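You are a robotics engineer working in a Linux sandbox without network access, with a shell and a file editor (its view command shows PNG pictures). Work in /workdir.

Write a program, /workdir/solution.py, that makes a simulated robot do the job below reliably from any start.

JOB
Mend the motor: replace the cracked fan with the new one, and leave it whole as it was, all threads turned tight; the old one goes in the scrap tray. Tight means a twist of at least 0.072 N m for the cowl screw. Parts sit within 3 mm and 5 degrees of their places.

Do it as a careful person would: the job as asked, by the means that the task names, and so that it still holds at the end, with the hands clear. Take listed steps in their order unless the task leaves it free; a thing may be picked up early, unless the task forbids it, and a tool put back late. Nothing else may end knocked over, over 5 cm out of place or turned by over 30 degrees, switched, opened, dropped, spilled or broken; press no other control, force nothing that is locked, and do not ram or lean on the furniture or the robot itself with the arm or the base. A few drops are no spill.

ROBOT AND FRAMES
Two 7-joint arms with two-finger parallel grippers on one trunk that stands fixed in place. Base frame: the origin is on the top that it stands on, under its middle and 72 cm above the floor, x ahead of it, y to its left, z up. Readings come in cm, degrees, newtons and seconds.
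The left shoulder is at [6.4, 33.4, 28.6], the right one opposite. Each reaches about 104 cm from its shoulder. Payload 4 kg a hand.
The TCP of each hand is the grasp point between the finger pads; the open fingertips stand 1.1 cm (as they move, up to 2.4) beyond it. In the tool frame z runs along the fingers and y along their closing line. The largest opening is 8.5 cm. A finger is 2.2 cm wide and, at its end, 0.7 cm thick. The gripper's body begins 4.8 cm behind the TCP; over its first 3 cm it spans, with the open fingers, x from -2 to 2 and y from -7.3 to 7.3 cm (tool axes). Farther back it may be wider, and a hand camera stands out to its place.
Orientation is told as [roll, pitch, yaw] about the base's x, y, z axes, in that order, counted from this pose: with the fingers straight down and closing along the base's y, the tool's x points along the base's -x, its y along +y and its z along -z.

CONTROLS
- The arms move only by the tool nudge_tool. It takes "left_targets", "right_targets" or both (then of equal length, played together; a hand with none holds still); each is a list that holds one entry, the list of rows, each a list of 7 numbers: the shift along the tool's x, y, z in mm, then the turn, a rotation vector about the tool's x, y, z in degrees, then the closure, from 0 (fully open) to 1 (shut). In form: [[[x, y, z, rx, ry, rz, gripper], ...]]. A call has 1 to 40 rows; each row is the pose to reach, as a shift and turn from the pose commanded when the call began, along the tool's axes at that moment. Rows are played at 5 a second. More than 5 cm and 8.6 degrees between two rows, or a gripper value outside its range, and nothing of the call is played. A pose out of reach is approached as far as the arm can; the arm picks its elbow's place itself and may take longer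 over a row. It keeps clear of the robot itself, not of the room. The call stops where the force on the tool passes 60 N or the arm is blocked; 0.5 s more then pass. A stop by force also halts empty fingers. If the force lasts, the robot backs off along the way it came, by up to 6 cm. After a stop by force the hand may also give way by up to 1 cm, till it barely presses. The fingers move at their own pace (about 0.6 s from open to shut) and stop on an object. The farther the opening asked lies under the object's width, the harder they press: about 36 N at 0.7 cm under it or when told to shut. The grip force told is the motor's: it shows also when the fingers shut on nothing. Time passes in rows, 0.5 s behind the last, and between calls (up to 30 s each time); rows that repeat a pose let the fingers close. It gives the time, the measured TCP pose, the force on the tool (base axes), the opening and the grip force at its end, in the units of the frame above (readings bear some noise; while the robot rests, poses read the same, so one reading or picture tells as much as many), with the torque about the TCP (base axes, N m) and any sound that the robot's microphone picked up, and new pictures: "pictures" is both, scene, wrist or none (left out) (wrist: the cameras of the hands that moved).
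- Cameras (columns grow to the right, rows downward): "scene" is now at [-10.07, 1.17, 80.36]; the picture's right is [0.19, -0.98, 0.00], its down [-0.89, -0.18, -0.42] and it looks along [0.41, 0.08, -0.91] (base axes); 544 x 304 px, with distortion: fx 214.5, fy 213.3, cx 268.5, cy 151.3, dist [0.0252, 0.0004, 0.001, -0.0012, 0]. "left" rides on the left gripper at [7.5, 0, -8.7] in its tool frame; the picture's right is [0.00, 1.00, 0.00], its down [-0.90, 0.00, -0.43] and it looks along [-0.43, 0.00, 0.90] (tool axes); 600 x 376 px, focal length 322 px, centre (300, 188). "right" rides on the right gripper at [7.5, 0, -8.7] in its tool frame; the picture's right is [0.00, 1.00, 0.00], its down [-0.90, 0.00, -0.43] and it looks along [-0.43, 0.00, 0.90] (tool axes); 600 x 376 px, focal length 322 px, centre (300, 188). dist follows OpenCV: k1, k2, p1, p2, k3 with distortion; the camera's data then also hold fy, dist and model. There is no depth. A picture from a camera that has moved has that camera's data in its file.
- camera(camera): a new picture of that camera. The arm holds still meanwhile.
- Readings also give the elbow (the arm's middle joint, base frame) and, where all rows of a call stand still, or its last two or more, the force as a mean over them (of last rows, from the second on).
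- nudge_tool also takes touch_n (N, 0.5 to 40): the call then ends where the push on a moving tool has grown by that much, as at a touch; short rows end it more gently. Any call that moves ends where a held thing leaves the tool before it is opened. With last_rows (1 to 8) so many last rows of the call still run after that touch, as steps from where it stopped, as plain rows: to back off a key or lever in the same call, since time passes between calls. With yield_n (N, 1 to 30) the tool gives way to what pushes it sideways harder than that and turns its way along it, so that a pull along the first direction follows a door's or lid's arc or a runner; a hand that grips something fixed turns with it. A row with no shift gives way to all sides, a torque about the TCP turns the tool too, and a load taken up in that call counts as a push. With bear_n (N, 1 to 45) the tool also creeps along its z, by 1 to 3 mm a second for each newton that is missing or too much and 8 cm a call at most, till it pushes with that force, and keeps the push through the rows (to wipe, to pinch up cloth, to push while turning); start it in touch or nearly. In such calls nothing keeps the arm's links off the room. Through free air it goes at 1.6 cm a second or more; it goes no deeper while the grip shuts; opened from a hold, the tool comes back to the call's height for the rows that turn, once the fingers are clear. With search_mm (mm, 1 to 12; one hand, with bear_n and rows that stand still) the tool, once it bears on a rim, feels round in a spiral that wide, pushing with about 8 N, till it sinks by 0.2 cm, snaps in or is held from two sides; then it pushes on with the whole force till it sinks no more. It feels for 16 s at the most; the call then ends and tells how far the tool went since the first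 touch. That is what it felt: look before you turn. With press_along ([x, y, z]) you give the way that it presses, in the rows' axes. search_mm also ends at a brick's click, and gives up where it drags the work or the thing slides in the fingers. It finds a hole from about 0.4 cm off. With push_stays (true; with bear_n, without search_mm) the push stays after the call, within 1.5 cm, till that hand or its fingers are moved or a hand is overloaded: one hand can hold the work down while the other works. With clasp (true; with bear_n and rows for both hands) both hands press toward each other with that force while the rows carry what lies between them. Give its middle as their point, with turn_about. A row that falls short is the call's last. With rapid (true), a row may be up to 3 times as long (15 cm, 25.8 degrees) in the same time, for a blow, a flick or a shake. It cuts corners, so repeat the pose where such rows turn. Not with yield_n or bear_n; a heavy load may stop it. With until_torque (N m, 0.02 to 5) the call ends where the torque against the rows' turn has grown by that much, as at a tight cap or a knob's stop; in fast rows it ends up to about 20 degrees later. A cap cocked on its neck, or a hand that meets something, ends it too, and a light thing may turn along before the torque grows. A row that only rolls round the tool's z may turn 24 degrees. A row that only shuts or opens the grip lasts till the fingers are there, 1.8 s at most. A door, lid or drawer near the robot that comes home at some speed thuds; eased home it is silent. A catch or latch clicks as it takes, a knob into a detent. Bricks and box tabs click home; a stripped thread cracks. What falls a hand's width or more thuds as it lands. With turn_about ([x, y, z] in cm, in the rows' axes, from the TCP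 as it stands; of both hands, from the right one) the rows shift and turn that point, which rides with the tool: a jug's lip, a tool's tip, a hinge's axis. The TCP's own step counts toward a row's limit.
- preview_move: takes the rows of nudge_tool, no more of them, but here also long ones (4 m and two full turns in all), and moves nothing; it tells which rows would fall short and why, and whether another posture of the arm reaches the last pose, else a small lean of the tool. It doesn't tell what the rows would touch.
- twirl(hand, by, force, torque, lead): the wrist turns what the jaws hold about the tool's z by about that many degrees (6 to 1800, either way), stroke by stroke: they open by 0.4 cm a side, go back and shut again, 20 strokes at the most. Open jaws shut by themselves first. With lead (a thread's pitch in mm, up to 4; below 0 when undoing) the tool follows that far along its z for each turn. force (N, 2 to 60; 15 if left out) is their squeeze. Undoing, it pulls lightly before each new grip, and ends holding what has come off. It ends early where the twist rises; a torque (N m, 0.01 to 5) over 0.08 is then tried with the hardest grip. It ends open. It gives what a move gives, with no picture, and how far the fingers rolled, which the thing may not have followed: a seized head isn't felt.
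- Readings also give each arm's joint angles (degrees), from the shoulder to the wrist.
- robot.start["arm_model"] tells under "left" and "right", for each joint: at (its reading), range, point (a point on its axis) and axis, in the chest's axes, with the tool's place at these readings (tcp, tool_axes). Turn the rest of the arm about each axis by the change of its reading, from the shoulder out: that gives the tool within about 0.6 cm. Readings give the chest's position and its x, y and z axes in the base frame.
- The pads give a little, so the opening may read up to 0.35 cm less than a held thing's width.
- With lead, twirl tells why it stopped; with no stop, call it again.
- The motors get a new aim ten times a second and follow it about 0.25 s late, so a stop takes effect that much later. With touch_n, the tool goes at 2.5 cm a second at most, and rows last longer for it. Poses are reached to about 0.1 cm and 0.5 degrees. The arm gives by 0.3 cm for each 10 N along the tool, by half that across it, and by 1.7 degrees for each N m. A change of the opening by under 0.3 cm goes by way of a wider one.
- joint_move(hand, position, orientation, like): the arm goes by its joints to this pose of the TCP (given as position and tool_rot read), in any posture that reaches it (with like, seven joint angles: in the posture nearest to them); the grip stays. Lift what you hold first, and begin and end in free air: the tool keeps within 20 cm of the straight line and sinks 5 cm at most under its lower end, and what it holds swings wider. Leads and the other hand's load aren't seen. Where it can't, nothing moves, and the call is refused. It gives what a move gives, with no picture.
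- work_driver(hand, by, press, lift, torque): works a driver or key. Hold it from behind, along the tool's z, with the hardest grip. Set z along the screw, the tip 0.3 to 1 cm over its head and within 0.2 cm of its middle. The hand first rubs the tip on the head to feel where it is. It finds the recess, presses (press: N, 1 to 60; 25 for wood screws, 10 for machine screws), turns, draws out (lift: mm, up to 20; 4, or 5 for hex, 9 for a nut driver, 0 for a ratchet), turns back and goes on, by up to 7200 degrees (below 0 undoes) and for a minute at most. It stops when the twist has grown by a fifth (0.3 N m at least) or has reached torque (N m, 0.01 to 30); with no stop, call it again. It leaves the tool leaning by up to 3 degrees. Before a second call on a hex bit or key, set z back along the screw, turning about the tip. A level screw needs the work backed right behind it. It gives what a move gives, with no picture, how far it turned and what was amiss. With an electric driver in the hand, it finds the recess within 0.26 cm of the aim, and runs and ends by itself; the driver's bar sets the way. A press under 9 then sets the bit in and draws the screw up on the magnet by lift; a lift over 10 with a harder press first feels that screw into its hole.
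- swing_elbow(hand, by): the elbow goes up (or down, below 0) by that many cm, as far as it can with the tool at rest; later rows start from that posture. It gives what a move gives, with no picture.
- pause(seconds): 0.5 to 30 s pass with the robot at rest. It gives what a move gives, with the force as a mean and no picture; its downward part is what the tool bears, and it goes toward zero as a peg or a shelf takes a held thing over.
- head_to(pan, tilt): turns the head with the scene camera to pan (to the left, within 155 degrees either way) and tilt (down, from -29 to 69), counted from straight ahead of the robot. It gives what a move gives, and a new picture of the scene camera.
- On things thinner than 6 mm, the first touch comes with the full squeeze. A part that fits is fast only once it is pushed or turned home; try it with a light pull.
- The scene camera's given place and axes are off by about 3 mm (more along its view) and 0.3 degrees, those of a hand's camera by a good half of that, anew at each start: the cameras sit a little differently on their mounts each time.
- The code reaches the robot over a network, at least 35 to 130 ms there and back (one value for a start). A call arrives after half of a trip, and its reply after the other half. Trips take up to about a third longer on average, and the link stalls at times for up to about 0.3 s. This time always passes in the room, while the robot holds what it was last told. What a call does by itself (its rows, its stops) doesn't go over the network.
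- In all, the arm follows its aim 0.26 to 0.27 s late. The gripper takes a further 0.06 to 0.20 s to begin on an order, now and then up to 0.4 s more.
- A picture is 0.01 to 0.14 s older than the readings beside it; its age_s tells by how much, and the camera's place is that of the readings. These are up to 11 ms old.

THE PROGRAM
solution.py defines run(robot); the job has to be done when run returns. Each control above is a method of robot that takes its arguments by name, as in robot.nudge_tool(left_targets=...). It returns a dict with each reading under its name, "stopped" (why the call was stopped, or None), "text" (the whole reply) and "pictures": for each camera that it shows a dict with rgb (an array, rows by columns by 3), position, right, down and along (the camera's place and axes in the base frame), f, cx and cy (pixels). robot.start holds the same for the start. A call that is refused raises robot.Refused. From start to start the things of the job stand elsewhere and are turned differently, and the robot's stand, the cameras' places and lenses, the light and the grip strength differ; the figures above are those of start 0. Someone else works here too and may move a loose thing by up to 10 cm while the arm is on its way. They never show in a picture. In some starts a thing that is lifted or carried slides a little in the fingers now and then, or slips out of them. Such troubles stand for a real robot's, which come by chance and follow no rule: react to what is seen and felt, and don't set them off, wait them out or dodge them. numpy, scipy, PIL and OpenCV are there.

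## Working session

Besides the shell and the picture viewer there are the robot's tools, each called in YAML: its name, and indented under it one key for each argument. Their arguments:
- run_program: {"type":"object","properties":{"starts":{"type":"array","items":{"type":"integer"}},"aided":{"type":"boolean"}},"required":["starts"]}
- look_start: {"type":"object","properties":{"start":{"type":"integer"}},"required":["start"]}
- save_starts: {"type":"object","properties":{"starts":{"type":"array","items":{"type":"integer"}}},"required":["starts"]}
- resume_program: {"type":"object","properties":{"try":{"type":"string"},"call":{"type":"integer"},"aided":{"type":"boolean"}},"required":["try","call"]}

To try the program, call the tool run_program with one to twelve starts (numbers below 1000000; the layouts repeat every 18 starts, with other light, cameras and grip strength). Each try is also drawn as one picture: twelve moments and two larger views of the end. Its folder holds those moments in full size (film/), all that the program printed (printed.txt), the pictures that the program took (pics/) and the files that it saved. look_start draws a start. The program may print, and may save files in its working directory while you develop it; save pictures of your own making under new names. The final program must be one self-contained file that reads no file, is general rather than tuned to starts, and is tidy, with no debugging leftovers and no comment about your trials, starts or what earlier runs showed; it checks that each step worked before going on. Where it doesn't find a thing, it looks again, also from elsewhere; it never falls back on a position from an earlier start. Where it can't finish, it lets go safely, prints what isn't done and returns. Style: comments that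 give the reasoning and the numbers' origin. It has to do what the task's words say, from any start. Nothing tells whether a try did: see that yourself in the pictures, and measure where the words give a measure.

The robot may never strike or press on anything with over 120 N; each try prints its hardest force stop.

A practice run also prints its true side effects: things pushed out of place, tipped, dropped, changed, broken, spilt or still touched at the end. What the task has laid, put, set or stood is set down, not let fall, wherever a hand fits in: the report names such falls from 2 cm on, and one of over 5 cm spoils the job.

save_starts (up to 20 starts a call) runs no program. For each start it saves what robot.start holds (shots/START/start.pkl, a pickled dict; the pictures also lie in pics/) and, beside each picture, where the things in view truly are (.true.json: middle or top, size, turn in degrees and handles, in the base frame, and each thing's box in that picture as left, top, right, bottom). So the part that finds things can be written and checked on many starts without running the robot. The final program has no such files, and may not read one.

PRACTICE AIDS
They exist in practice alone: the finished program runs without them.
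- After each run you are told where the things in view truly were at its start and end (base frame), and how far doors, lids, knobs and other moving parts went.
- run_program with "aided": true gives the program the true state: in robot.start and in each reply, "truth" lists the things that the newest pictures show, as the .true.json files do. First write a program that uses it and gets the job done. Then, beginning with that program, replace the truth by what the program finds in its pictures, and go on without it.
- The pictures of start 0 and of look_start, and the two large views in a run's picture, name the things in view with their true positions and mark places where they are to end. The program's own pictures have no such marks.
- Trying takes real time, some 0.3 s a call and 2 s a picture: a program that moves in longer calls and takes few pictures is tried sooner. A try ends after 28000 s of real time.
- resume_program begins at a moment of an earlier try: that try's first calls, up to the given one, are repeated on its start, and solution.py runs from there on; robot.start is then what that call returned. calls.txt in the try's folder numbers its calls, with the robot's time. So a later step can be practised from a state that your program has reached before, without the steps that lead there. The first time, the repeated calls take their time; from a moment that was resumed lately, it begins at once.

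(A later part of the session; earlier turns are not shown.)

run_program:
  starts: [115,116,117,118,119,120,121,122,123,124,125,144]

```text
start 115: the program ran to its end; ended at 378 s after 213 calls; force stops 0; side effects: none; picture: runs/059_start115/film.png
truly, at the start (base frame, cm): new fan middle [25.0, -5.3, 1.1], turned 29.0 degrees; fan cowl middle [37.5, 12.0, 14.7], turned 45.0 degrees; cowl screw middle [33.4, 7.9, 12.5], turned 45.0 degrees; cowl screw middle [41.6, 16.1, 12.5], turned 45.0 degrees; cracked fan middle [37.5, 12.0, 14.0], turned 45.0 degrees; scrap tray top [17.9, 21.3, 0.4], turned -71.0 degrees; electric cross screwdriver middle [51.5, 36.1, 15.9], turned 45.0 degrees; way bar (green end pushed in: it drives in; red: o middle [51.2, 36.5, 10.8], slid to -0.5 (shut -0.5, open 0.5); leaflet middle [36.1, 53.7, 13.3], turned 49.0 degrees; scrap tray middle [17.9, 21.3, 2.0], turned 19.0 degrees
truly, at the end (base frame, cm): new fan middle [37.5, 12.0, 14.0], turned 45.0 degrees; fan cowl middle [37.5, 12.0, 14.7], turned 45.0 degrees; cowl screw middle [33.4, 7.9, 12.5], turned -38.0 degrees; cowl screw middle [41.6, 16.1, 12.5], turned 61.0 degrees; cracked fan middle [18.3, 21.2, 1.5], turned 60.0 degrees; scrap tray top [17.9, 21.3, 0.4], turned -71.0 degrees; electric cross screwdriver middle [51.3, 36.2, 15.9], turned 45.0 degrees; scrap tray middle [17.9, 21.3, 2.0], turned 19.0 degrees; electric cross screwdriver shaft middle [51.6, 36.1, 5.5], turned to 3623.9 degrees (shut 0.0, open 360.0)
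truly, parts that move: way bar (green end pushed in: it drives in; red: o slides from -5 (shut) to 5 (open) mm: -5 at the start, -5 to 5 on the way, -5 at the end; electric cross screwdriver shaft turns from 0 (shut) to 360 (open) degrees: -0 at the start, -0 to 8475.2 on the way, 3623.9 at the end
The motor is mended, and the cracked fan is in the scrap tray.

start 116: the program ran to its end; ended at 392 s after 224 calls; force stops 0; side effects: none; picture: runs/059_start116/film.png
truly, at the start (base frame, cm): new fan middle [34.0, -2.7, 1.1], turned -106.0 degrees; fan cowl middle [44.5, 19.1, 14.7], turned 45.0 degrees; cowl screw middle [40.4, 15.0, 12.5], turned 45.0 degrees; cowl screw middle [48.6, 23.2, 12.5], turned 45.0 degrees; cracked fan middle [44.5, 19.1, 14.0], turned 45.0 degrees; scrap tray top [21.0, 23.5, 0.4], turned -60.0 degrees; electric cross screwdriver middle [58.6, 43.2, 15.9], turned 45.0 degrees; way bar (green end pushed in: it drives in; red: o middle [58.3, 43.5, 10.8], slid to -0.5 (shut -0.5, open 0.5); electric cross screwdriver shaft middle [58.7, 43.2, 5.5], turned to -0.0 degrees (shut 0.0, open 360.0); leaflet middle [22.0, 57.2, 13.3], turned 46.0 degrees; scrap tray middle [21.0, 23.5, 2.0], turned 30.0 degrees
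truly, at the end (base frame, cm): new fan middle [44.5, 19.1, 14.0], turned -135.0 degrees; fan cowl middle [44.5, 19.0, 14.7], turned 45.0 degrees; cowl screw middle [40.4, 15.0, 12.5], turned 8.0 degrees; cowl screw middle [48.6, 23.2, 12.5], turned -127.0 degrees; cracked fan middle [21.5, 23.2, 1.5], turned 81.0 degrees; scrap tray top [21.0, 23.5, 0.4], turned -60.0 degrees; electric cross screwdriver middle [58.6, 42.9, 15.9], turned 45.0 degrees; scrap tray middle [21.0, 23.5, 2.0], turned 30.0 degrees
truly, parts that move: way bar (green end pushed in: it drives in; red: o slides from -5 (shut) to 5 (open) mm: -5 at the start, -5 to 5 on the way, -5 at the end; electric cross screwdriver shaft turns from 0 (shut) to 360 (open) degrees: -0 at the start, -0 to 8662.5 on the way, 3717.7 at the end
The motor is mended, and the cracked fan is in the scrap tray.

start 117: the program ran to its end; ended at 402 s after 243 calls; force stops 0; side effects: none; picture: runs/059_start117/film.png
truly, at the start (base frame, cm): new fan middle [33.2, 59.3, 1.1], turned 84.0 degrees; fan cowl middle [26.2, 44.5, 14.7], turned -135.0 degrees; cowl screw middle [30.3, 48.6, 12.5], turned -135.0 degrees; cracked fan middle [26.2, 44.5, 14.0], turned -135.0 degrees; scrap tray top [52.7, 35.4, 0.4], turned 134.0 degrees; leaflet middle [34.4, 3.1, 13.3], turned -149.0 degrees; electric cross screwdriver middle [12.1, 20.4, 15.9], turned -135.0 degrees; scrap tray middle [52.7, 35.4, 2.0], turned -136.0 degrees
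truly, at the end (base frame, cm): new fan middle [26.1, 44.6, 14.0], turned 45.0 degrees; fan cowl middle [26.2, 44.6, 14.7], turned -135.0 degrees; cowl screw middle [30.3, 48.6, 12.5], turned 173.0 degrees; cracked fan middle [52.1, 35.4, 1.5], turned -164.0 degrees; scrap tray top [52.7, 35.4, 0.4], turned 134.0 degrees; leaflet middle [34.4, 3.1, 13.3], turned -149.0 degrees; electric cross screwdriver middle [12.1, 20.7, 15.9], turned -135.0 degrees; way bar (green end pushed in: it drives in; red: o middle [12.4, 20.3, 10.9], slid to -0.5 (shut -0.5, open 0.5); scrap tray middle [52.7, 35.4, 2.0], turned -136.0 degrees
truly, parts that move: electric cross screwdriver shaft turns from 0 (shut) to 360 (open) degrees: -0 at the start, -0 to 8916.7 on the way, 4164.7 at the end; way bar (green end pushed in: it drives in; red: o slides from -5 (shut) to 5 (open) mm: -5 at the start, -5 to 5 on the way, -5 at the end
The motor is mended, and the cracked fan is in the scrap tray.

start 118: the program ran to its end; ended at 402 s after 235 calls; force stops 0; side effects: none; picture: runs/059_start118/film.png
truly, at the start (base frame, cm): new fan middle [35.7, -12.7, 1.1], turned 56.0 degrees; fan cowl middle [19.8, 5.7, 14.7], turned 135.0 degrees; cracked fan middle [19.8, 5.7, 14.0], turned 135.0 degrees; scrap tray top [28.6, -27.7, 0.4], turned 41.0 degrees; scrap tray middle [28.6, -27.7, 2.0], turned 131.0 degrees
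truly, at the end (base frame, cm): new fan middle [19.8, 5.6, 14.0], turned 135.0 degrees; fan cowl middle [19.9, 5.7, 14.7], turned 135.0 degrees; cowl screw middle [23.9, 1.6, 12.5], turned 140.0 degrees; cracked fan middle [28.6, -27.6, 1.5], turned 135.0 degrees; scrap tray top [28.6, -27.7, 0.4], turned 41.0 degrees; electric cross screwdriver middle [-4.4, 19.8, 15.9], turned 135.0 degrees; way bar (green end pushed in: it drives in; red: o middle [-4.7, 19.5, 10.8], slid to -0.5 (shut -0.5, open 0.5); scrap tray middle [28.6, -27.7, 2.0], turned 131.0 degrees; yellow cowls bin middle [31.1, -70.7, 4.5], turned 137.0 degrees; leaflet middle [-18.1, -10.0, 13.3], turned 131.0 degrees
truly, parts that move: way bar (green end pushed in: it drives in; red: o slides from -5 (shut) to 5 (open) mm: -5 at the start, -5 to 5 on the way, -5 at the end; electric cross screwdriver shaft turns from 0 (shut) to 360 (open) degrees: -0 at the start, -0 to 8314.5 on the way, 3557 at the end
The motor is mended, and the cracked fan is in the scrap tray.

start 119: the program ran to its end; ended at 414 s after 236 calls; force stops 0; side effects: none; picture: runs/059_start119/film.png
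truly, at the start (base frame, cm): new fan middle [28.8, -1.8, 1.1], turned -170.0 degrees; fan cowl middle [16.3, 9.2, 14.7], turned 135.0 degrees; cracked fan middle [16.3, 9.2, 14.0], turned 135.0 degrees; scrap tray top [18.8, -20.3, 0.4], turned 64.0 degrees; scrap tray middle [18.8, -20.3, 2.0], turned 154.0 degrees
truly, at the end (base frame, cm): new fan middle [16.3, 9.2, 14.0], turned 135.0 degrees; fan cowl middle [16.3, 9.2, 14.7], turned 135.0 degrees; cowl screw middle [20.4, 5.1, 12.5], turned 22.0 degrees; cowl screw middle [12.2, 13.3, 12.5], turned -48.0 degrees; cracked fan middle [18.5, -19.8, 1.5], turned 120.0 degrees; scrap tray top [18.8, -20.3, 0.4], turned 64.0 degrees; electric cross screwdriver middle [-8.0, 23.5, 15.9], turned 135.0 degrees; way bar (green end pushed in: it drives in; red: o middle [-8.2, 23.1, 10.9], slid to -0.5 (shut -0.5, open 0.5); scrap tray middle [18.8, -20.3, 2.0], turned 154.0 degrees; leaflet middle [-17.0, -7.3, 13.3], turned 139.0 degrees; yellow cowls bin middle [27.6, -67.2, 4.5], turned 137.0 degrees
truly, parts that move: electric cross screwdriver shaft turns from 0 (shut) to 360 (open) degrees: -0 at the start, -0 to 8203.6 on the way, 3471.9 at the end; way bar (green end pushed in: it drives in; red: o slides from -5 (shut) to 5 (open) mm: -5 at the start, -5 to 5 on the way, -5 at the end
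The motor is mended, and the cracked fan is in the scrap tray.

start 120: the program ran to its end; ended at 439 s after 227 calls; force stops 0; side effects: none; picture: runs/059_start120/film.png
truly, at the start (base frame, cm): new fan middle [24.0, -4.7, 1.1], turned 85.0 degrees; fan cowl middle [16.3, 9.2, 14.7], turned 135.0 degrees; cracked fan middle [16.3, 9.2, 14.0], turned 135.0 degrees; scrap tray top [33.1, -20.5, 0.4], turned 22.0 degrees; scrap tray middle [33.1, -20.5, 2.0], turned 112.0 degrees
truly, at the end (base frame, cm): new fan middle [16.2, 9.1, 14.0], turned 135.0 degrees; fan cowl middle [16.2, 9.2, 14.7], turned 135.0 degrees; cowl screw middle [20.4, 5.1, 12.5], turned -121.0 degrees; cracked fan middle [33.3, -20.4, 1.5], turned 135.0 degrees; scrap tray top [33.1, -20.5, 0.4], turned 22.0 degrees; electric cross screwdriver middle [-7.7, 23.1, 15.9], turned 135.0 degrees; yellow cowls bin middle [27.6, -67.2, 4.5], turned 137.0 degrees; scrap tray middle [33.1, -20.5, 2.0], turned 112.0 degrees
truly, parts that move: way bar (green end pushed in: it drives in; red: o slides from -5 (shut) to 5 (open) mm: -5 at the start, -5 to 5 on the way, -5 at the end; electric cross screwdriver shaft turns from 0 (shut) to 360 (open) degrees: -0 at the start, -0 to 8654.8 on the way, 3926.9 at the end
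The motor is mended, and the cracked fan is in the scrap tray.

start 121: the program ran to its end; ended at 389 s after 234 calls; force stops 0; side effects: none; picture: runs/059_start121/film.png
truly, at the start (base frame, cm): new fan middle [40.3, -8.1, 1.1], turned -81.0 degrees; fan cowl middle [23.3, 2.1, 14.7], turned 135.0 degrees; cowl screw middle [27.4, -2.0, 12.5], turned 135.0 degrees; cracked fan middle [23.3, 2.1, 14.0], turned 135.0 degrees; scrap tray top [21.3, -21.1, 0.4], turned 79.0 degrees; scrap tray middle [21.3, -21.1, 2.0], turned 169.0 degrees; electric cross screwdriver middle [-0.8, 16.2, 15.9], turned 135.0 degrees
truly, at the end (base frame, cm): new fan middle [23.3, 2.1, 14.0], turned -45.0 degrees; fan cowl middle [23.4, 2.1, 14.7], turned 135.0 degrees; cowl screw middle [27.4, -2.0, 12.5], turned 141.0 degrees; cracked fan middle [21.3, -21.1, 1.5], turned 120.0 degrees; scrap tray top [21.3, -21.1, 0.4], turned 79.0 degrees; electric cross screwdriver middle [-0.5, 16.1, 15.9], turned 134.0 degrees; scrap tray middle [21.3, -21.1, 2.0], turned 169.0 degrees
truly, parts that move: electric cross screwdriver shaft turns from 0 (shut) to 360 (open) degrees: -0 at the start, -0 to 8746.2 on the way, 3964.6 at the end; way bar (green end pushed in: it drives in; red: o slides from -5 (shut) to 5 (open) mm: -5 at the start, -5 to 5 on the way, -5 at the end
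The motor is mended, and the cracked fan is in the scrap tray.

start 122: the program ran to its end; ended at 405 s after 226 calls; force stops 0; side effects: none; picture: runs/059_start122/film.png
truly, at the start (base frame, cm): new fan middle [45.3, 63.2, 1.1], turned 22.0 degrees; fan cowl middle [26.2, 44.5, 14.7], turned -135.0 degrees; cowl screw middle [30.3, 48.6, 12.5], turned -135.0 degrees; cracked fan middle [26.2, 44.5, 14.0], turned -135.0 degrees; scrap tray top [59.8, 38.1, 0.4], turned 130.0 degrees; leaflet middle [36.2, 15.2, 13.3], turned -127.0 degrees; electric cross screwdriver middle [12.1, 20.4, 15.9], turned -135.0 degrees
truly, at the end (base frame, cm): new fan middle [26.1, 44.6, 14.0], turned 45.0 degrees; fan cowl middle [26.2, 44.6, 14.7], turned -135.0 degrees; cowl screw middle [30.3, 48.6, 12.5], turned 81.0 degrees; cowl screw middle [22.1, 40.4, 12.5], turned 32.0 degrees; cracked fan middle [58.9, 38.2, 1.5], turned -159.0 degrees; leaflet middle [36.2, 15.2, 13.3], turned -127.0 degrees; electric cross screwdriver middle [12.4, 20.5, 15.9], turned -135.0 degrees; scrap tray middle [59.8, 38.1, 2.0], turned -140.0 degrees
truly, parts that move: electric cross screwdriver shaft turns from 0 (shut) to 360 (open) degrees: -0 at the start, -0 to 8519.5 on the way, 3660.3 at the end; way bar (green end pushed in: it drives in; red: o slides from -5 (shut) to 5 (open) mm: -5 at the start, -5 to 5 on the way, -5 at the end
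The motor is mended, and the cracked fan is in the scrap tray.

start 123: the program ran to its end; ended at 404 s after 239 calls; force stops 0; side effects: none; picture: runs/059_start123/film.png
truly, at the start (base frame, cm): new fan middle [34.1, 58.6, 1.1], turned 75.0 degrees; fan cowl middle [26.2, 44.5, 14.7], turned -135.0 degrees; cracked fan middle [26.2, 44.5, 14.0], turned -135.0 degrees; scrap tray top [57.7, 56.5, 0.4], turned 106.0 degrees; leaflet middle [39.8, 12.7, 13.3], turned -140.0 degrees; scrap tray middle [57.7, 56.5, 2.0], turned -164.0 degrees; electric cross screwdriver middle [12.1, 20.4, 15.9], turned -135.0 degrees
truly, at the end (base frame, cm): new fan middle [26.1, 44.5, 14.0], turned 45.0 degrees; fan cowl middle [26.2, 44.6, 14.7], turned -135.0 degrees; cowl screw middle [30.3, 48.6, 12.5], turned -156.0 degrees; cracked fan middle [57.5, 56.5, 1.5], turned -135.0 degrees; scrap tray top [57.7, 56.5, 0.4], turned 106.0 degrees; leaflet middle [39.8, 12.7, 13.3], turned -140.0 degrees; electric cross screwdriver middle [12.3, 20.4, 15.9], turned -135.0 degrees; way bar (green end pushed in: it drives in; red: o middle [12.5, 20.1, 10.8], slid to -0.5 (shut -0.5, open 0.5); scrap tray middle [57.7, 56.5, 2.0], turned -164.0 degrees
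truly, parts that move: electric cross screwdriver shaft turns from 0 (shut) to 360 (open) degrees: -0 at the start, -0 to 8794.1 on the way, 4166.7 at the end; way bar (green end pushed in: it drives in; red: o slides from -5 (shut) to 5 (open) mm: -5 at the start, -5 to 5 on the way, -5 at the end
The motor is mended, and the cracked fan is in the scrap tray.

start 124: the program ran to its end; ended at 407 s after 227 calls; force stops 0; side effects: none; picture: runs/059_start124/film.png
truly, at the start (base frame, cm): new fan middle [40.1, 55.5, 1.1], turned 122.0 degrees; fan cowl middle [26.2, 44.5, 14.7], turned -135.0 degrees; cowl screw middle [30.3, 48.6, 12.5], turned -135.0 degrees; cracked fan middle [26.2, 44.5, 14.0], turned -135.0 degrees; scrap tray top [58.6, 41.9, 0.4], turned 111.0 degrees; leaflet middle [41.5, 11.5, 13.3], turned -130.0 degrees; electric cross screwdriver middle [12.1, 20.4, 15.9], turned -135.0 degrees; scrap tray middle [58.6, 41.9, 2.0], turned -159.0 degrees
truly, at the end (base frame, cm): new fan middle [26.1, 44.5, 14.0], turned 45.0 degrees; fan cowl middle [26.1, 44.6, 14.7], turned -135.0 degrees; cowl screw middle [30.3, 48.6, 12.5], turned -127.0 degrees; cracked fan middle [58.6, 41.8, 1.5], turned -159.0 degrees; scrap tray top [58.6, 41.9, 0.4], turned 111.0 degrees; electric cross screwdriver middle [12.2, 20.5, 15.9], turned -135.0 degrees; leaflet middle [41.5, 11.5, 13.3], turned -130.0 degrees; way bar (green end pushed in: it drives in; red: o middle [12.5, 20.2, 10.8], slid to -0.5 (shut -0.5, open 0.5); scrap tray middle [58.6, 41.9, 2.0], turned -159.0 degrees
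truly, parts that move: electric cross screwdriver shaft turns from 0 (shut) to 360 (open) degrees: -0 at the start, -0 to 8702 on the way, 3963.4 at the end; way bar (green end pushed in: it drives in; red: o slides from -5 (shut) to 5 (open) mm: -5 at the start, -5 to 5 on the way, -5 at the end
The motor is mended, and the cracked fan is in the scrap tray.

start 125: the program ran to its end; ended at 390 s after 223 calls; force stops 0; side effects: none; picture: runs/059_start125/film.png
truly, at the start (base frame, cm): new fan middle [33.4, 59.2, 1.1], turned -62.0 degrees; fan cowl middle [26.2, 44.5, 14.7], turned -135.0 degrees; cowl screw middle [30.3, 48.6, 12.5], turned -135.0 degrees; cracked fan middle [26.2, 44.5, 14.0], turned -135.0 degrees; scrap tray top [59.4, 42.6, 0.4], turned 142.0 degrees; leaflet middle [41.2, 9.3, 13.3], turned -148.0 degrees; electric cross screwdriver middle [12.1, 20.4, 15.9], turned -135.0 degrees
truly, at the end (base frame, cm): new fan middle [26.1, 44.5, 14.0], turned -135.0 degrees; fan cowl middle [26.1, 44.6, 14.7], turned -135.0 degrees; cowl screw middle [30.3, 48.6, 12.5], turned -9.0 degrees; cracked fan middle [58.4, 42.5, 1.5], turned -150.0 degrees; scrap tray top [59.4, 42.6, 0.4], turned 142.0 degrees; electric cross screwdriver middle [11.9, 20.6, 15.9], turned -135.0 degrees; leaflet middle [41.2, 9.3, 13.3], turned -148.0 degrees; way bar (green end pushed in: it drives in; red: o middle [12.3, 20.2, 10.9], slid to -0.5 (shut -0.5, open 0.5); scrap tray middle [59.4, 42.6, 2.0], turned -128.0 degrees
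truly, parts that move: electric cross screwdriver shaft turns from 0 (shut) to 360 (open) degrees: -0 at the start, -0 to 8780.4 on the way, 3991.6 at the end; way bar (green end pushed in: it drives in; red: o slides from -5 (shut) to 5 (open) mm: -5 at the start, -5 to 5 on the way, -5 at the end
The motor is mended, and the cracked fan is in the scrap tray.

start 144: the program ran to its end; ended at 394 s after 231 calls; force stops 0; side effects: none; picture: runs/059_start144/film.png
truly, at the start (base frame, cm): new fan middle [25.9, 0.1, 1.1], turned -24.0 degrees; fan cowl middle [37.5, 12.0, 14.7], turned 45.0 degrees; cowl screw middle [33.4, 7.9, 12.5], turned 45.0 degrees; cowl screw middle [41.6, 16.1, 12.5], turned 45.0 degrees; cracked fan middle [37.5, 12.0, 14.0], turned 45.0 degrees; scrap tray top [10.1, 13.0, 0.4], turned -26.0 degrees; electric cross screwdriver middle [51.5, 36.2, 15.9], turned 45.0 degrees; way bar (green end pushed in: it drives in; red: o middle [51.2, 36.5, 10.8], slid to -0.5 (shut -0.5, open 0.5); leaflet middle [34.4, 47.5, 13.3], turned 34.0 degrees; electric cross screwdriver shaft middle [51.6, 36.1, 5.5], turned to -0.0 degrees (shut 0.0, open 360.0)
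truly, at the end (base frame, cm): new fan middle [37.4, 12.0, 14.0], turned 46.0 degrees; fan cowl middle [37.4, 12.0, 14.7], turned 45.0 degrees; cowl screw middle [33.4, 7.9, 12.5], turned -55.0 degrees; cowl screw middle [41.6, 16.1, 12.5], turned 11.0 degrees; cracked fan middle [10.7, 12.7, 1.5], turned -4.0 degrees; scrap tray top [10.1, 13.0, 0.4], turned -26.0 degrees; electric cross screwdriver middle [51.5, 35.8, 15.9], turned 45.0 degrees; electric cross screwdriver shaft middle [51.6, 36.0, 5.5], turned to 3986.4 degrees (shut 0.0, open 360.0); scrap tray middle [10.1, 13.0, 2.0], turned 64.0 degrees; leaflet middle [34.4, 47.5, 13.3], turned 34.0 degrees
truly, parts that move: way bar (green end pushed in: it drives in; red: o slides from -5 (shut) to 5 (open) mm: -5 at the start, -5 to 5 on the way, -5 at the end; electric cross screwdriver shaft turns from 0 (shut) to 360 (open) degrees: -0 at the start, -0 to 8782.1 on the way, 3986.4 at the end
The motor is mended, and the cracked fan is in the scrap tray.
```

```bash
cd /workdir; cmp solution.py runs/059_start144/solution.py && cmp solution.py runs/058_start102/solution.py && echo same; cat > dev/last.py <<'E'
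import glob, cv2, numpy as np, os
tiles=[]
for d in sorted(glob.glob('runs/058_*')+glob.glob('runs/059_*')):
    ps=sorted(p for p in glob.glob(d+'/pics/*.png') if 'scene' not in p)
    if not ps: print('none',d); continue
    im=cv2.imread(ps[-1])
    t=cv2.resize(im[0:260,140:460],(320,260))
    cv2.putText(t,d.split('start')[1],(4,20),0,0.7,(0,255,255),2)
    tiles.append(t)
while len(tiles)%6: tiles.append(tiles[0]*0)
cv2.imwrite('v/last24.png',np.vstack([np.hstack(tiles[i:i+6]) for i in range(0,len(tiles),6)]))
E
python3 dev/last.py; cat runs/05[89]_*/printed.txt | sort | uniq -c
```

```text
same
      2 Starting over, as the cracked fan slipped out of the fingers.
      2 Starting over, as the new fan slipped out of the fingers.
     24 The motor is mended, and the cracked fan is in the scrap tray.
```

View /workdir/v/last24.png

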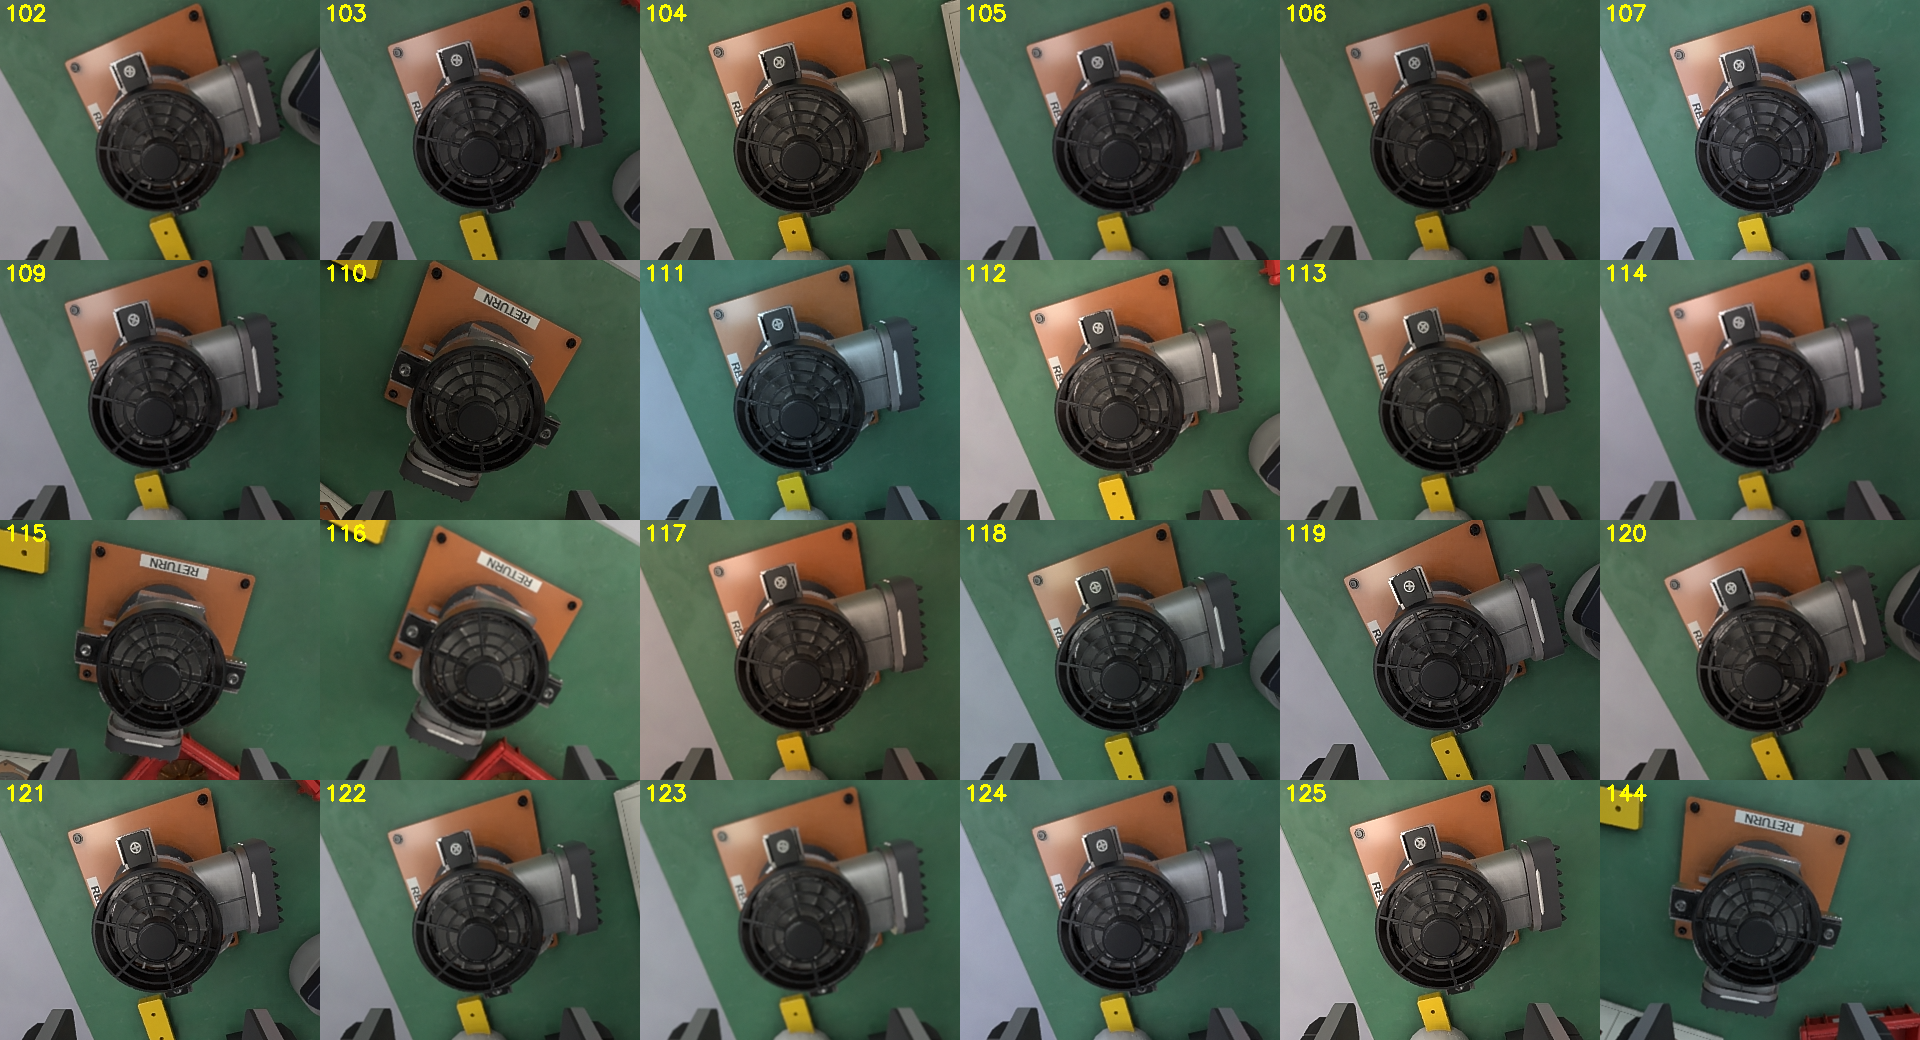

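run_program:
  starts: [4321,17777,53012,90210,123457,250006,333341,480023,612348,745019,868686,999983]

```text
start 4321: the program ran to its end; ended at 380 s after 223 calls; force stops 0; side effects: none; picture: runs/060_start4321/film.png
truly, at the start (base frame, cm): new fan middle [40.1, 57.3, 1.1], turned 104.0 degrees; fan cowl middle [26.2, 44.5, 14.7], turned -135.0 degrees; cracked fan middle [26.2, 44.5, 14.0], turned -135.0 degrees; scrap tray top [60.6, 42.3, 0.4], turned 131.0 degrees; leaflet middle [43.3, 2.2, 13.3], turned -146.0 degrees; electric cross screwdriver middle [12.1, 20.4, 15.9], turned -135.0 degrees; scrap tray middle [60.6, 42.3, 2.0], turned -139.0 degrees
truly, at the end (base frame, cm): new fan middle [26.1, 44.5, 14.0], turned 45.0 degrees; fan cowl middle [26.1, 44.6, 14.7], turned -135.0 degrees; cowl screw middle [30.3, 48.6, 12.5], turned 103.0 degrees; cracked fan middle [60.2, 42.2, 1.5], turned -149.0 degrees; scrap tray top [60.6, 42.3, 0.4], turned 131.0 degrees; leaflet middle [43.3, 2.2, 13.3], turned -146.0 degrees; electric cross screwdriver middle [12.0, 20.8, 15.9], turned -135.0 degrees; scrap tray middle [60.6, 42.3, 2.0], turned -139.0 degrees
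truly, parts that move: electric cross screwdriver shaft turns from 0 (shut) to 360 (open) degrees: -0 at the start, -0 to 8469.9 on the way, 3591.5 at the end; way bar (green end pushed in: it drives in; red: o slides from -5 (shut) to 5 (open) mm: -5 at the start, -5 to 5 on the way, -5 at the end
The motor is mended, and the cracked fan is in the scrap tray.

start 17777: the program ran to its end; ended at 426 s after 229 calls; force stops 0; side effects: none; picture: runs/060_start17777/film.png
truly, at the start (base frame, cm): new fan middle [28.8, -1.8, 1.1], turned -170.0 degrees; fan cowl middle [16.3, 9.2, 14.7], turned 135.0 degrees; cracked fan middle [16.3, 9.2, 14.0], turned 135.0 degrees; scrap tray top [18.8, -20.3, 0.4], turned 64.0 degrees; scrap tray middle [18.8, -20.3, 2.0], turned 154.0 degrees
truly, at the end (base frame, cm): new fan middle [16.3, 9.2, 14.0], turned 135.0 degrees; fan cowl middle [16.3, 9.1, 14.7], turned 135.0 degrees; cowl screw middle [20.4, 5.1, 12.5], turned -139.0 degrees; cowl screw middle [12.2, 13.3, 12.5], turned 33.0 degrees; cracked fan middle [18.6, -19.8, 1.5], turned 120.0 degrees; scrap tray top [18.8, -20.3, 0.4], turned 64.0 degrees; electric cross screwdriver middle [-7.8, 23.0, 15.9], turned 136.0 degrees; scrap tray middle [18.8, -20.3, 2.0], turned 154.0 degrees; leaflet middle [-17.0, -7.3, 13.3], turned 139.0 degrees; yellow cowls bin middle [27.6, -67.2, 4.5], turned 137.0 degrees
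truly, parts that move: way bar (green end pushed in: it drives in; red: o slides from -5 (shut) to 5 (open) mm: -5 at the start, -5 to 5 on the way, -5 at the end; electric cross screwdriver shaft turns from 0 (shut) to 360 (open) degrees: -0 at the start, -0 to 8513.1 on the way, 3732.6 at the end
The motor is mended, and the cracked fan is in the scrap tray.

start 53012: the program ran to its end; ended at 391 s after 235 calls; force stops 0; side effects: none; picture: runs/060_start53012/film.png
truly, at the start (base frame, cm): new fan middle [29.5, 10.0, 1.1], turned 110.0 degrees; fan cowl middle [44.5, 19.1, 14.7], turned 45.0 degrees; cowl screw middle [40.4, 15.0, 12.5], turned 45.0 degrees; cowl screw middle [48.6, 23.2, 12.5], turned 45.0 degrees; cracked fan middle [44.5, 19.1, 14.0], turned 45.0 degrees; scrap tray top [11.9, 12.6, 0.4], turned -40.0 degrees; electric cross screwdriver middle [58.6, 43.2, 15.9], turned 45.0 degrees; way bar (green end pushed in: it drives in; red: o middle [58.3, 43.5, 10.8], slid to -0.5 (shut -0.5, open 0.5); leaflet middle [30.4, 51.1, 13.3], turned 22.0 degrees; scrap tray middle [11.9, 12.6, 2.0], turned 50.0 degrees
truly, at the end (base frame, cm): new fan middle [44.5, 19.1, 14.0], turned -135.0 degrees; fan cowl middle [44.5, 19.1, 14.7], turned 45.0 degrees; cowl screw middle [40.4, 15.0, 12.5], turned -126.0 degrees; cowl screw middle [48.6, 23.2, 12.5], turned -154.0 degrees; cracked fan middle [12.0, 12.3, 1.5], turned -4.0 degrees; scrap tray top [11.9, 12.6, 0.4], turned -40.0 degrees; electric cross screwdriver middle [58.8, 43.3, 15.9], turned 45.0 degrees; leaflet middle [30.4, 51.1, 13.3], turned 22.0 degrees; scrap tray middle [11.9, 12.6, 2.0], turned 50.0 degrees
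truly, parts that move: way bar (green end pushed in: it drives in; red: o slides from -5 (shut) to 5 (open) mm: -5 at the start, -5 to 5 on the way, -5 at the end; electric cross screwdriver shaft turns from 0 (shut) to 360 (open) degrees: -0 at the start, -0 to 8540.4 on the way, 3785.5 at the end
The motor is mended, and the cracked fan is in the scrap tray.

start 90210: the program ran to its end; ended at 469 s after 250 calls; force stops 0; side effects: none; picture: runs/060_start90210/film.png
truly, at the start (base frame, cm): new fan middle [24.0, -4.7, 1.1], turned 85.0 degrees; fan cowl middle [16.3, 9.2, 14.7], turned 135.0 degrees; cracked fan middle [16.3, 9.2, 14.0], turned 135.0 degrees; scrap tray top [33.1, -20.5, 0.4], turned 22.0 degrees; scrap tray middle [33.1, -20.5, 2.0], turned 112.0 degrees
truly, at the end (base frame, cm): new fan middle [16.2, 9.1, 14.0], turned 135.0 degrees; fan cowl middle [16.3, 9.1, 14.7], turned 135.0 degrees; cowl screw middle [20.4, 5.1, 12.5], turned 40.0 degrees; cowl screw middle [12.2, 13.3, 12.5], turned 130.0 degrees; cracked fan middle [33.0, -20.4, 1.5], turned -135.0 degrees; scrap tray top [33.1, -20.5, 0.4], turned 22.0 degrees; electric cross screwdriver middle [-7.9, 23.1, 15.9], turned 135.0 degrees; way bar (green end pushed in: it drives in; red: o middle [-8.2, 22.8, 10.8], slid to -0.5 (shut -0.5, open 0.5); yellow cowls bin middle [27.6, -67.2, 4.5], turned 137.0 degrees; scrap tray middle [33.1, -20.5, 2.0], turned 112.0 degrees
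truly, parts that move: way bar (green end pushed in: it drives in; red: o slides from -5 (shut) to 5 (open) mm: -5 at the start, -5 to 5 on the way, -5 at the end; electric cross screwdriver shaft turns from 0 (shut) to 360 (open) degrees: -0 at the start, -0 to 8411.5 on the way, 3672.3 at the end
Starting over, as the cracked fan slipped out of the fingers.
The motor is mended, and the cracked fan is in the scrap tray.

start 123457: the program ran to its end; ended at 437 s after 248 calls; force stops 0; side effects: none; picture: runs/060_start123457/film.png
truly, at the start (base frame, cm): new fan middle [40.3, -8.1, 1.1], turned -81.0 degrees; fan cowl middle [23.3, 2.1, 14.7], turned 135.0 degrees; cowl screw middle [27.4, -2.0, 12.5], turned 135.0 degrees; cracked fan middle [23.3, 2.1, 14.0], turned 135.0 degrees; scrap tray top [21.3, -21.1, 0.4], turned 79.0 degrees; scrap tray middle [21.3, -21.1, 2.0], turned 169.0 degrees; electric cross screwdriver middle [-0.8, 16.2, 15.9], turned 135.0 degrees
truly, at the end (base frame, cm): new fan middle [23.3, 2.1, 14.0], turned -46.0 degrees; fan cowl middle [23.3, 2.1, 14.7], turned 135.0 degrees; cowl screw middle [27.4, -2.0, 12.5], turned 17.0 degrees; cracked fan middle [21.2, -20.8, 1.5], turned 120.0 degrees; scrap tray top [21.3, -21.1, 0.4], turned 79.0 degrees; electric cross screwdriver middle [-0.6, 16.2, 15.9], turned 135.0 degrees; way bar (green end pushed in: it drives in; red: o middle [-1.0, 15.9, 10.9], slid to -0.5 (shut -0.5, open 0.5); scrap tray middle [21.3, -21.1, 2.0], turned 169.0 degrees
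truly, parts that move: way bar (green end pushed in: it drives in; red: o slides from -5 (shut) to 5 (open) mm: -5 at the start, -5 to 5 on the way, -5 at the end; electric cross screwdriver shaft turns from 0 (shut) to 360 (open) degrees: -0 at the start, -0 to 8636.9 on the way, 3966.9 at the end
Starting over, as the new fan slipped out of the fingers.
The motor is mended, and the cracked fan is in the scrap tray.

start 250006: the program ran to its end; ended at 433 s after 250 calls; force stops 0; side effects: none; picture: runs/060_start250006/film.png
truly, at the start (base frame, cm): new fan middle [42.3, -13.2, 1.1], turned 28.0 degrees; fan cowl middle [23.3, 2.1, 14.7], turned 135.0 degrees; cowl screw middle [27.4, -2.0, 12.5], turned 135.0 degrees; cracked fan middle [23.3, 2.1, 14.0], turned 135.0 degrees; scrap tray top [16.4, -22.9, 0.4], turned 48.0 degrees; scrap tray middle [16.4, -22.9, 2.0], turned 138.0 degrees
truly, at the end (base frame, cm): new fan middle [23.3, 2.2, 14.0], turned -45.0 degrees; fan cowl middle [23.4, 2.1, 14.7], turned 135.0 degrees; cowl screw middle [27.4, -2.0, 12.5], turned 6.0 degrees; cracked fan middle [16.4, -22.7, 1.5], turned 126.0 degrees; scrap tray top [16.4, -22.9, 0.4], turned 48.0 degrees; electric cross screwdriver middle [-1.0, 16.1, 15.9], turned 135.0 degrees; scrap tray middle [16.4, -22.9, 2.0], turned 138.0 degrees
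truly, parts that move: electric cross screwdriver shaft turns from 0 (shut) to 360 (open) degrees: -0 at the start, -0 to 8619.1 on the way, 3757.2 at the end; way bar (green end pushed in: it drives in; red: o slides from -5 (shut) to 5 (open) mm: -5 at the start, -5 to 5 on the way, -5 at the end
The motor is mended, and the cracked fan is in the scrap tray.

start 333341: the program ran to its end; ended at 428 s after 239 calls; force stops 0; side effects: none; picture: runs/060_start333341/film.png
truly, at the start (base frame, cm): new fan middle [33.4, 59.2, 1.1], turned -62.0 degrees; fan cowl middle [26.2, 44.5, 14.7], turned -135.0 degrees; cowl screw middle [30.3, 48.6, 12.5], turned -135.0 degrees; cracked fan middle [26.2, 44.5, 14.0], turned -135.0 degrees; scrap tray top [59.4, 42.6, 0.4], turned 142.0 degrees; leaflet middle [41.2, 9.3, 13.3], turned -148.0 degrees; electric cross screwdriver middle [12.1, 20.4, 15.9], turned -135.0 degrees; scrap tray middle [59.4, 42.6, 2.0], turned -128.0 degrees
truly, at the end (base frame, cm): new fan middle [26.1, 44.5, 14.0], turned -135.0 degrees; fan cowl middle [26.1, 44.5, 14.7], turned -135.0 degrees; cowl screw middle [30.3, 48.6, 12.5], turned -175.0 degrees; cracked fan middle [58.6, 42.6, 1.5], turned -150.0 degrees; scrap tray top [59.4, 42.6, 0.4], turned 142.0 degrees; leaflet middle [41.2, 9.3, 13.3], turned -148.0 degrees; electric cross screwdriver middle [12.0, 20.7, 15.9], turned -135.0 degrees; way bar (green end pushed in: it drives in; red: o middle [12.4, 20.3, 10.9], slid to -0.5 (shut -0.5, open 0.5); scrap tray middle [59.4, 42.6, 2.0], turned -128.0 degrees
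truly, parts that move: electric cross screwdriver shaft turns from 0 (shut) to 360 (open) degrees: -0 at the start, -0 to 8656.7 on the way, 3810.3 at the end; way bar (green end pushed in: it drives in; red: o slides from -5 (shut) to 5 (open) mm: -5 at the start, -5 to 5 on the way, -5 at the end
The motor is mended, and the cracked fan is in the scrap tray.

start 480023: the program ran to its end; ended at 433 s after 255 calls; force stops 0; side effects: none; picture: runs/060_start480023/film.png
truly, at the start (base frame, cm): new fan middle [33.4, 59.2, 1.1], turned -62.0 degrees; fan cowl middle [26.2, 44.5, 14.7], turned -135.0 degrees; cowl screw middle [30.3, 48.6, 12.5], turned -135.0 degrees; cracked fan middle [26.2, 44.5, 14.0], turned -135.0 degrees; scrap tray top [59.4, 42.6, 0.4], turned 142.0 degrees; leaflet middle [41.2, 9.3, 13.3], turned -148.0 degrees; electric cross screwdriver middle [12.1, 20.4, 15.9], turned -135.0 degrees
truly, at the end (base frame, cm): new fan middle [26.1, 44.5, 14.0], turned -135.0 degrees; fan cowl middle [26.1, 44.5, 14.7], turned -135.0 degrees; cowl screw middle [30.3, 48.6, 12.5], turned 135.0 degrees; cracked fan middle [58.5, 42.3, 1.5], turned -149.0 degrees; scrap tray top [59.4, 42.6, 0.4], turned 142.0 degrees; electric cross screwdriver middle [12.0, 20.8, 15.9], turned -135.0 degrees; leaflet middle [41.2, 9.3, 13.3], turned -148.0 degrees; way bar (green end pushed in: it drives in; red: o middle [12.3, 20.3, 10.9], slid to -0.5 (shut -0.5, open 0.5); scrap tray middle [59.4, 42.6, 2.0], turned -128.0 degrees
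truly, parts that move: electric cross screwdriver shaft turns from 0 (shut) to 360 (open) degrees: -0 at the start, -0 to 8662 on the way, 3824.6 at the end; way bar (green end pushed in: it drives in; red: o slides from -5 (shut) to 5 (open) mm: -5 at the start, -5 to 5 on the way, -5 at the end
The motor is mended, and the cracked fan is in the scrap tray.

start 612348: the program ran to its end; ended at 389 s after 216 calls; force stops 0; side effects: none; picture: runs/060_start612348/film.png
truly, at the start (base frame, cm): new fan middle [38.8, 56.8, 1.1], turned -25.0 degrees; fan cowl middle [26.2, 44.5, 14.7], turned -135.0 degrees; cowl screw middle [30.3, 48.6, 12.5], turned -135.0 degrees; cowl screw middle [22.1, 40.4, 12.5], turned -135.0 degrees; cracked fan middle [26.2, 44.5, 14.0], turned -135.0 degrees; scrap tray top [56.7, 45.2, 0.4], turned 148.0 degrees; leaflet middle [38.8, 14.1, 13.3], turned -128.0 degrees; electric cross screwdriver middle [12.1, 20.4, 15.9], turned -135.0 degrees
truly, at the end (base frame, cm): new fan middle [26.1, 44.5, 14.0], turned 45.0 degrees; fan cowl middle [26.1, 44.6, 14.7], turned -135.0 degrees; cowl screw middle [30.3, 48.6, 12.5], turned 174.0 degrees; cracked fan middle [56.1, 45.2, 1.5], turned -149.0 degrees; scrap tray top [56.7, 45.2, 0.4], turned 148.0 degrees; leaflet middle [38.8, 14.1, 13.3], turned -128.0 degrees; electric cross screwdriver middle [12.2, 20.5, 15.9], turned -135.0 degrees; scrap tray middle [56.7, 45.2, 2.0], turned -122.0 degrees
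truly, parts that move: way bar (green end pushed in: it drives in; red: o slides from -5 (shut) to 5 (open) mm: -5 at the start, -5 to 5 on the way, -5 at the end; electric cross screwdriver shaft turns from 0 (shut) to 360 (open) degrees: -0 at the start, -0 to 8571.5 on the way, 3792.3 at the end
The motor is mended, and the cracked fan is in the scrap tray.

start 745019: the program ran to its end; ended at 399 s after 227 calls; force stops 0; side effects: none; picture: runs/060_start745019/film.png
truly, at the start (base frame, cm): new fan middle [33.4, 59.2, 1.1], turned -62.0 degrees; fan cowl middle [26.2, 44.5, 14.7], turned -135.0 degrees; cracked fan middle [26.2, 44.5, 14.0], turned -135.0 degrees; scrap tray top [59.4, 42.6, 0.4], turned 142.0 degrees; leaflet middle [41.2, 9.3, 13.3], turned -148.0 degrees; electric cross screwdriver middle [12.1, 20.4, 15.9], turned -135.0 degrees; scrap tray middle [59.4, 42.6, 2.0], turned -128.0 degrees
truly, at the end (base frame, cm): new fan middle [26.1, 44.5, 14.0], turned -135.0 degrees; fan cowl middle [26.1, 44.6, 14.7], turned -135.0 degrees; cowl screw middle [30.3, 48.6, 12.5], turned 156.0 degrees; cowl screw middle [22.1, 40.4, 12.5], turned 52.0 degrees; cracked fan middle [58.4, 42.6, 1.5], turned -150.0 degrees; scrap tray top [59.4, 42.6, 0.4], turned 142.0 degrees; leaflet middle [41.2, 9.3, 13.3], turned -148.0 degrees; electric cross screwdriver middle [12.2, 20.6, 15.9], turned -135.0 degrees; way bar (green end pushed in: it drives in; red: o middle [12.5, 20.2, 10.9], slid to -0.5 (shut -0.5, open 0.5); scrap tray middle [59.4, 42.6, 2.0], turned -128.0 degrees
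truly, parts that move: way bar (green end pushed in: it drives in; red: o slides from -5 (shut) to 5 (open) mm: -5 at the start, -5 to 5 on the way, -5 at the end; electric cross screwdriver shaft turns from 0 (shut) to 360 (open) degrees: -0 at the start, -0 to 8589.8 on the way, 3817.3 at the end
The motor is mended, and the cracked fan is in the scrap tray.

start 868686: the program ran to its end; ended at 395 s after 219 calls; force stops 0; side effects: none; picture: runs/060_start868686/film.png
truly, at the start (base frame, cm): new fan middle [38.8, 56.8, 1.1], turned -25.0 degrees; fan cowl middle [26.2, 44.5, 14.7], turned -135.0 degrees; cracked fan middle [26.2, 44.5, 14.0], turned -135.0 degrees; scrap tray top [56.7, 45.2, 0.4], turned 148.0 degrees; leaflet middle [38.8, 14.1, 13.3], turned -128.0 degrees; electric cross screwdriver middle [12.1, 20.4, 15.9], turned -135.0 degrees; scrap tray middle [56.7, 45.2, 2.0], turned -122.0 degrees
truly, at the end (base frame, cm): new fan middle [26.2, 44.6, 14.0], turned 45.0 degrees; fan cowl middle [26.2, 44.6, 14.7], turned -135.0 degrees; cowl screw middle [30.3, 48.6, 12.5], turned -17.0 degrees; cracked fan middle [56.0, 45.3, 1.5], turned -150.0 degrees; scrap tray top [56.7, 45.2, 0.4], turned 148.0 degrees; leaflet middle [38.8, 14.1, 13.3], turned -128.0 degrees; electric cross screwdriver middle [12.2, 20.6, 15.9], turned -135.0 degrees; way bar (green end pushed in: it drives in; red: o middle [12.5, 20.2, 10.9], slid to -0.5 (shut -0.5, open 0.5); scrap tray middle [56.7, 45.2, 2.0], turned -122.0 degrees
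truly, parts that move: electric cross screwdriver shaft turns from 0 (shut) to 360 (open) degrees: -0 at the start, -0 to 8582 on the way, 3740.6 at the end; way bar (green end pushed in: it drives in; red: o slides from -5 (shut) to 5 (open) mm: -5 at the start, -5 to 5 on the way, -5 at the end
The motor is mended, and the cracked fan is in the scrap tray.

start 999983: the program ran to its end; ended at 414 s after 233 calls; force stops 0; side effects: none; picture: runs/060_start999983/film.png
truly, at the start (base frame, cm): new fan middle [28.8, -1.8, 1.1], turned -170.0 degrees; fan cowl middle [16.3, 9.2, 14.7], turned 135.0 degrees; cracked fan middle [16.3, 9.2, 14.0], turned 135.0 degrees; scrap tray top [18.8, -20.3, 0.4], turned 64.0 degrees
truly, at the end (base frame, cm): new fan middle [16.3, 9.3, 14.0], turned 135.0 degrees; fan cowl middle [16.3, 9.1, 14.7], turned 135.0 degrees; cowl screw middle [20.4, 5.1, 12.5], turned 130.0 degrees; cowl screw middle [12.2, 13.3, 12.5], turned -160.0 degrees; cracked fan middle [18.5, -19.8, 1.5], turned 121.0 degrees; scrap tray top [18.8, -20.3, 0.4], turned 64.0 degrees; electric cross screwdriver middle [-7.9, 23.2, 15.9], turned 135.0 degrees; scrap tray middle [18.8, -20.3, 2.0], turned 154.0 degrees; leaflet middle [-17.0, -7.3, 13.3], turned 139.0 degrees; yellow cowls bin middle [27.6, -67.2, 4.5], turned 137.0 degrees
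truly, parts that move: way bar (green end pushed in: it drives in; red: o slides from -5 (shut) to 5 (open) mm: -5 at the start, -5 to 5 on the way, -5 at the end; electric cross screwdriver shaft turns from 0 (shut) to 360 (open) degrees: -0 at the start, -0 to 8228.8 on the way, 3510.4 at the end
The motor is mended, and the cracked fan is in the scrap tray.
```

```bash
cd /workdir; cmp solution.py runs/060_start999983/solution.py && echo "solution.py is the file that was run"; cat runs/05[89]_*/printed.txt runs/060_*/printed.txt | sort | uniq -c; grep -l slipped runs/05[89]_*/printed.txt runs/060_*/printed.txt
```

```text
solution.py is the file that was run
      3 Starting over, as the cracked fan slipped out of the fingers.
      3 Starting over, as the new fan slipped out of the fingers.
     36 The motor is mended, and the cracked fan is in the scrap tray.
runs/058_start109/printed.txt
runs/058_start112/printed.txt
runs/058_start113/printed.txt
runs/060_start123457/printed.txt
runs/060_start90210/printed.txt
```

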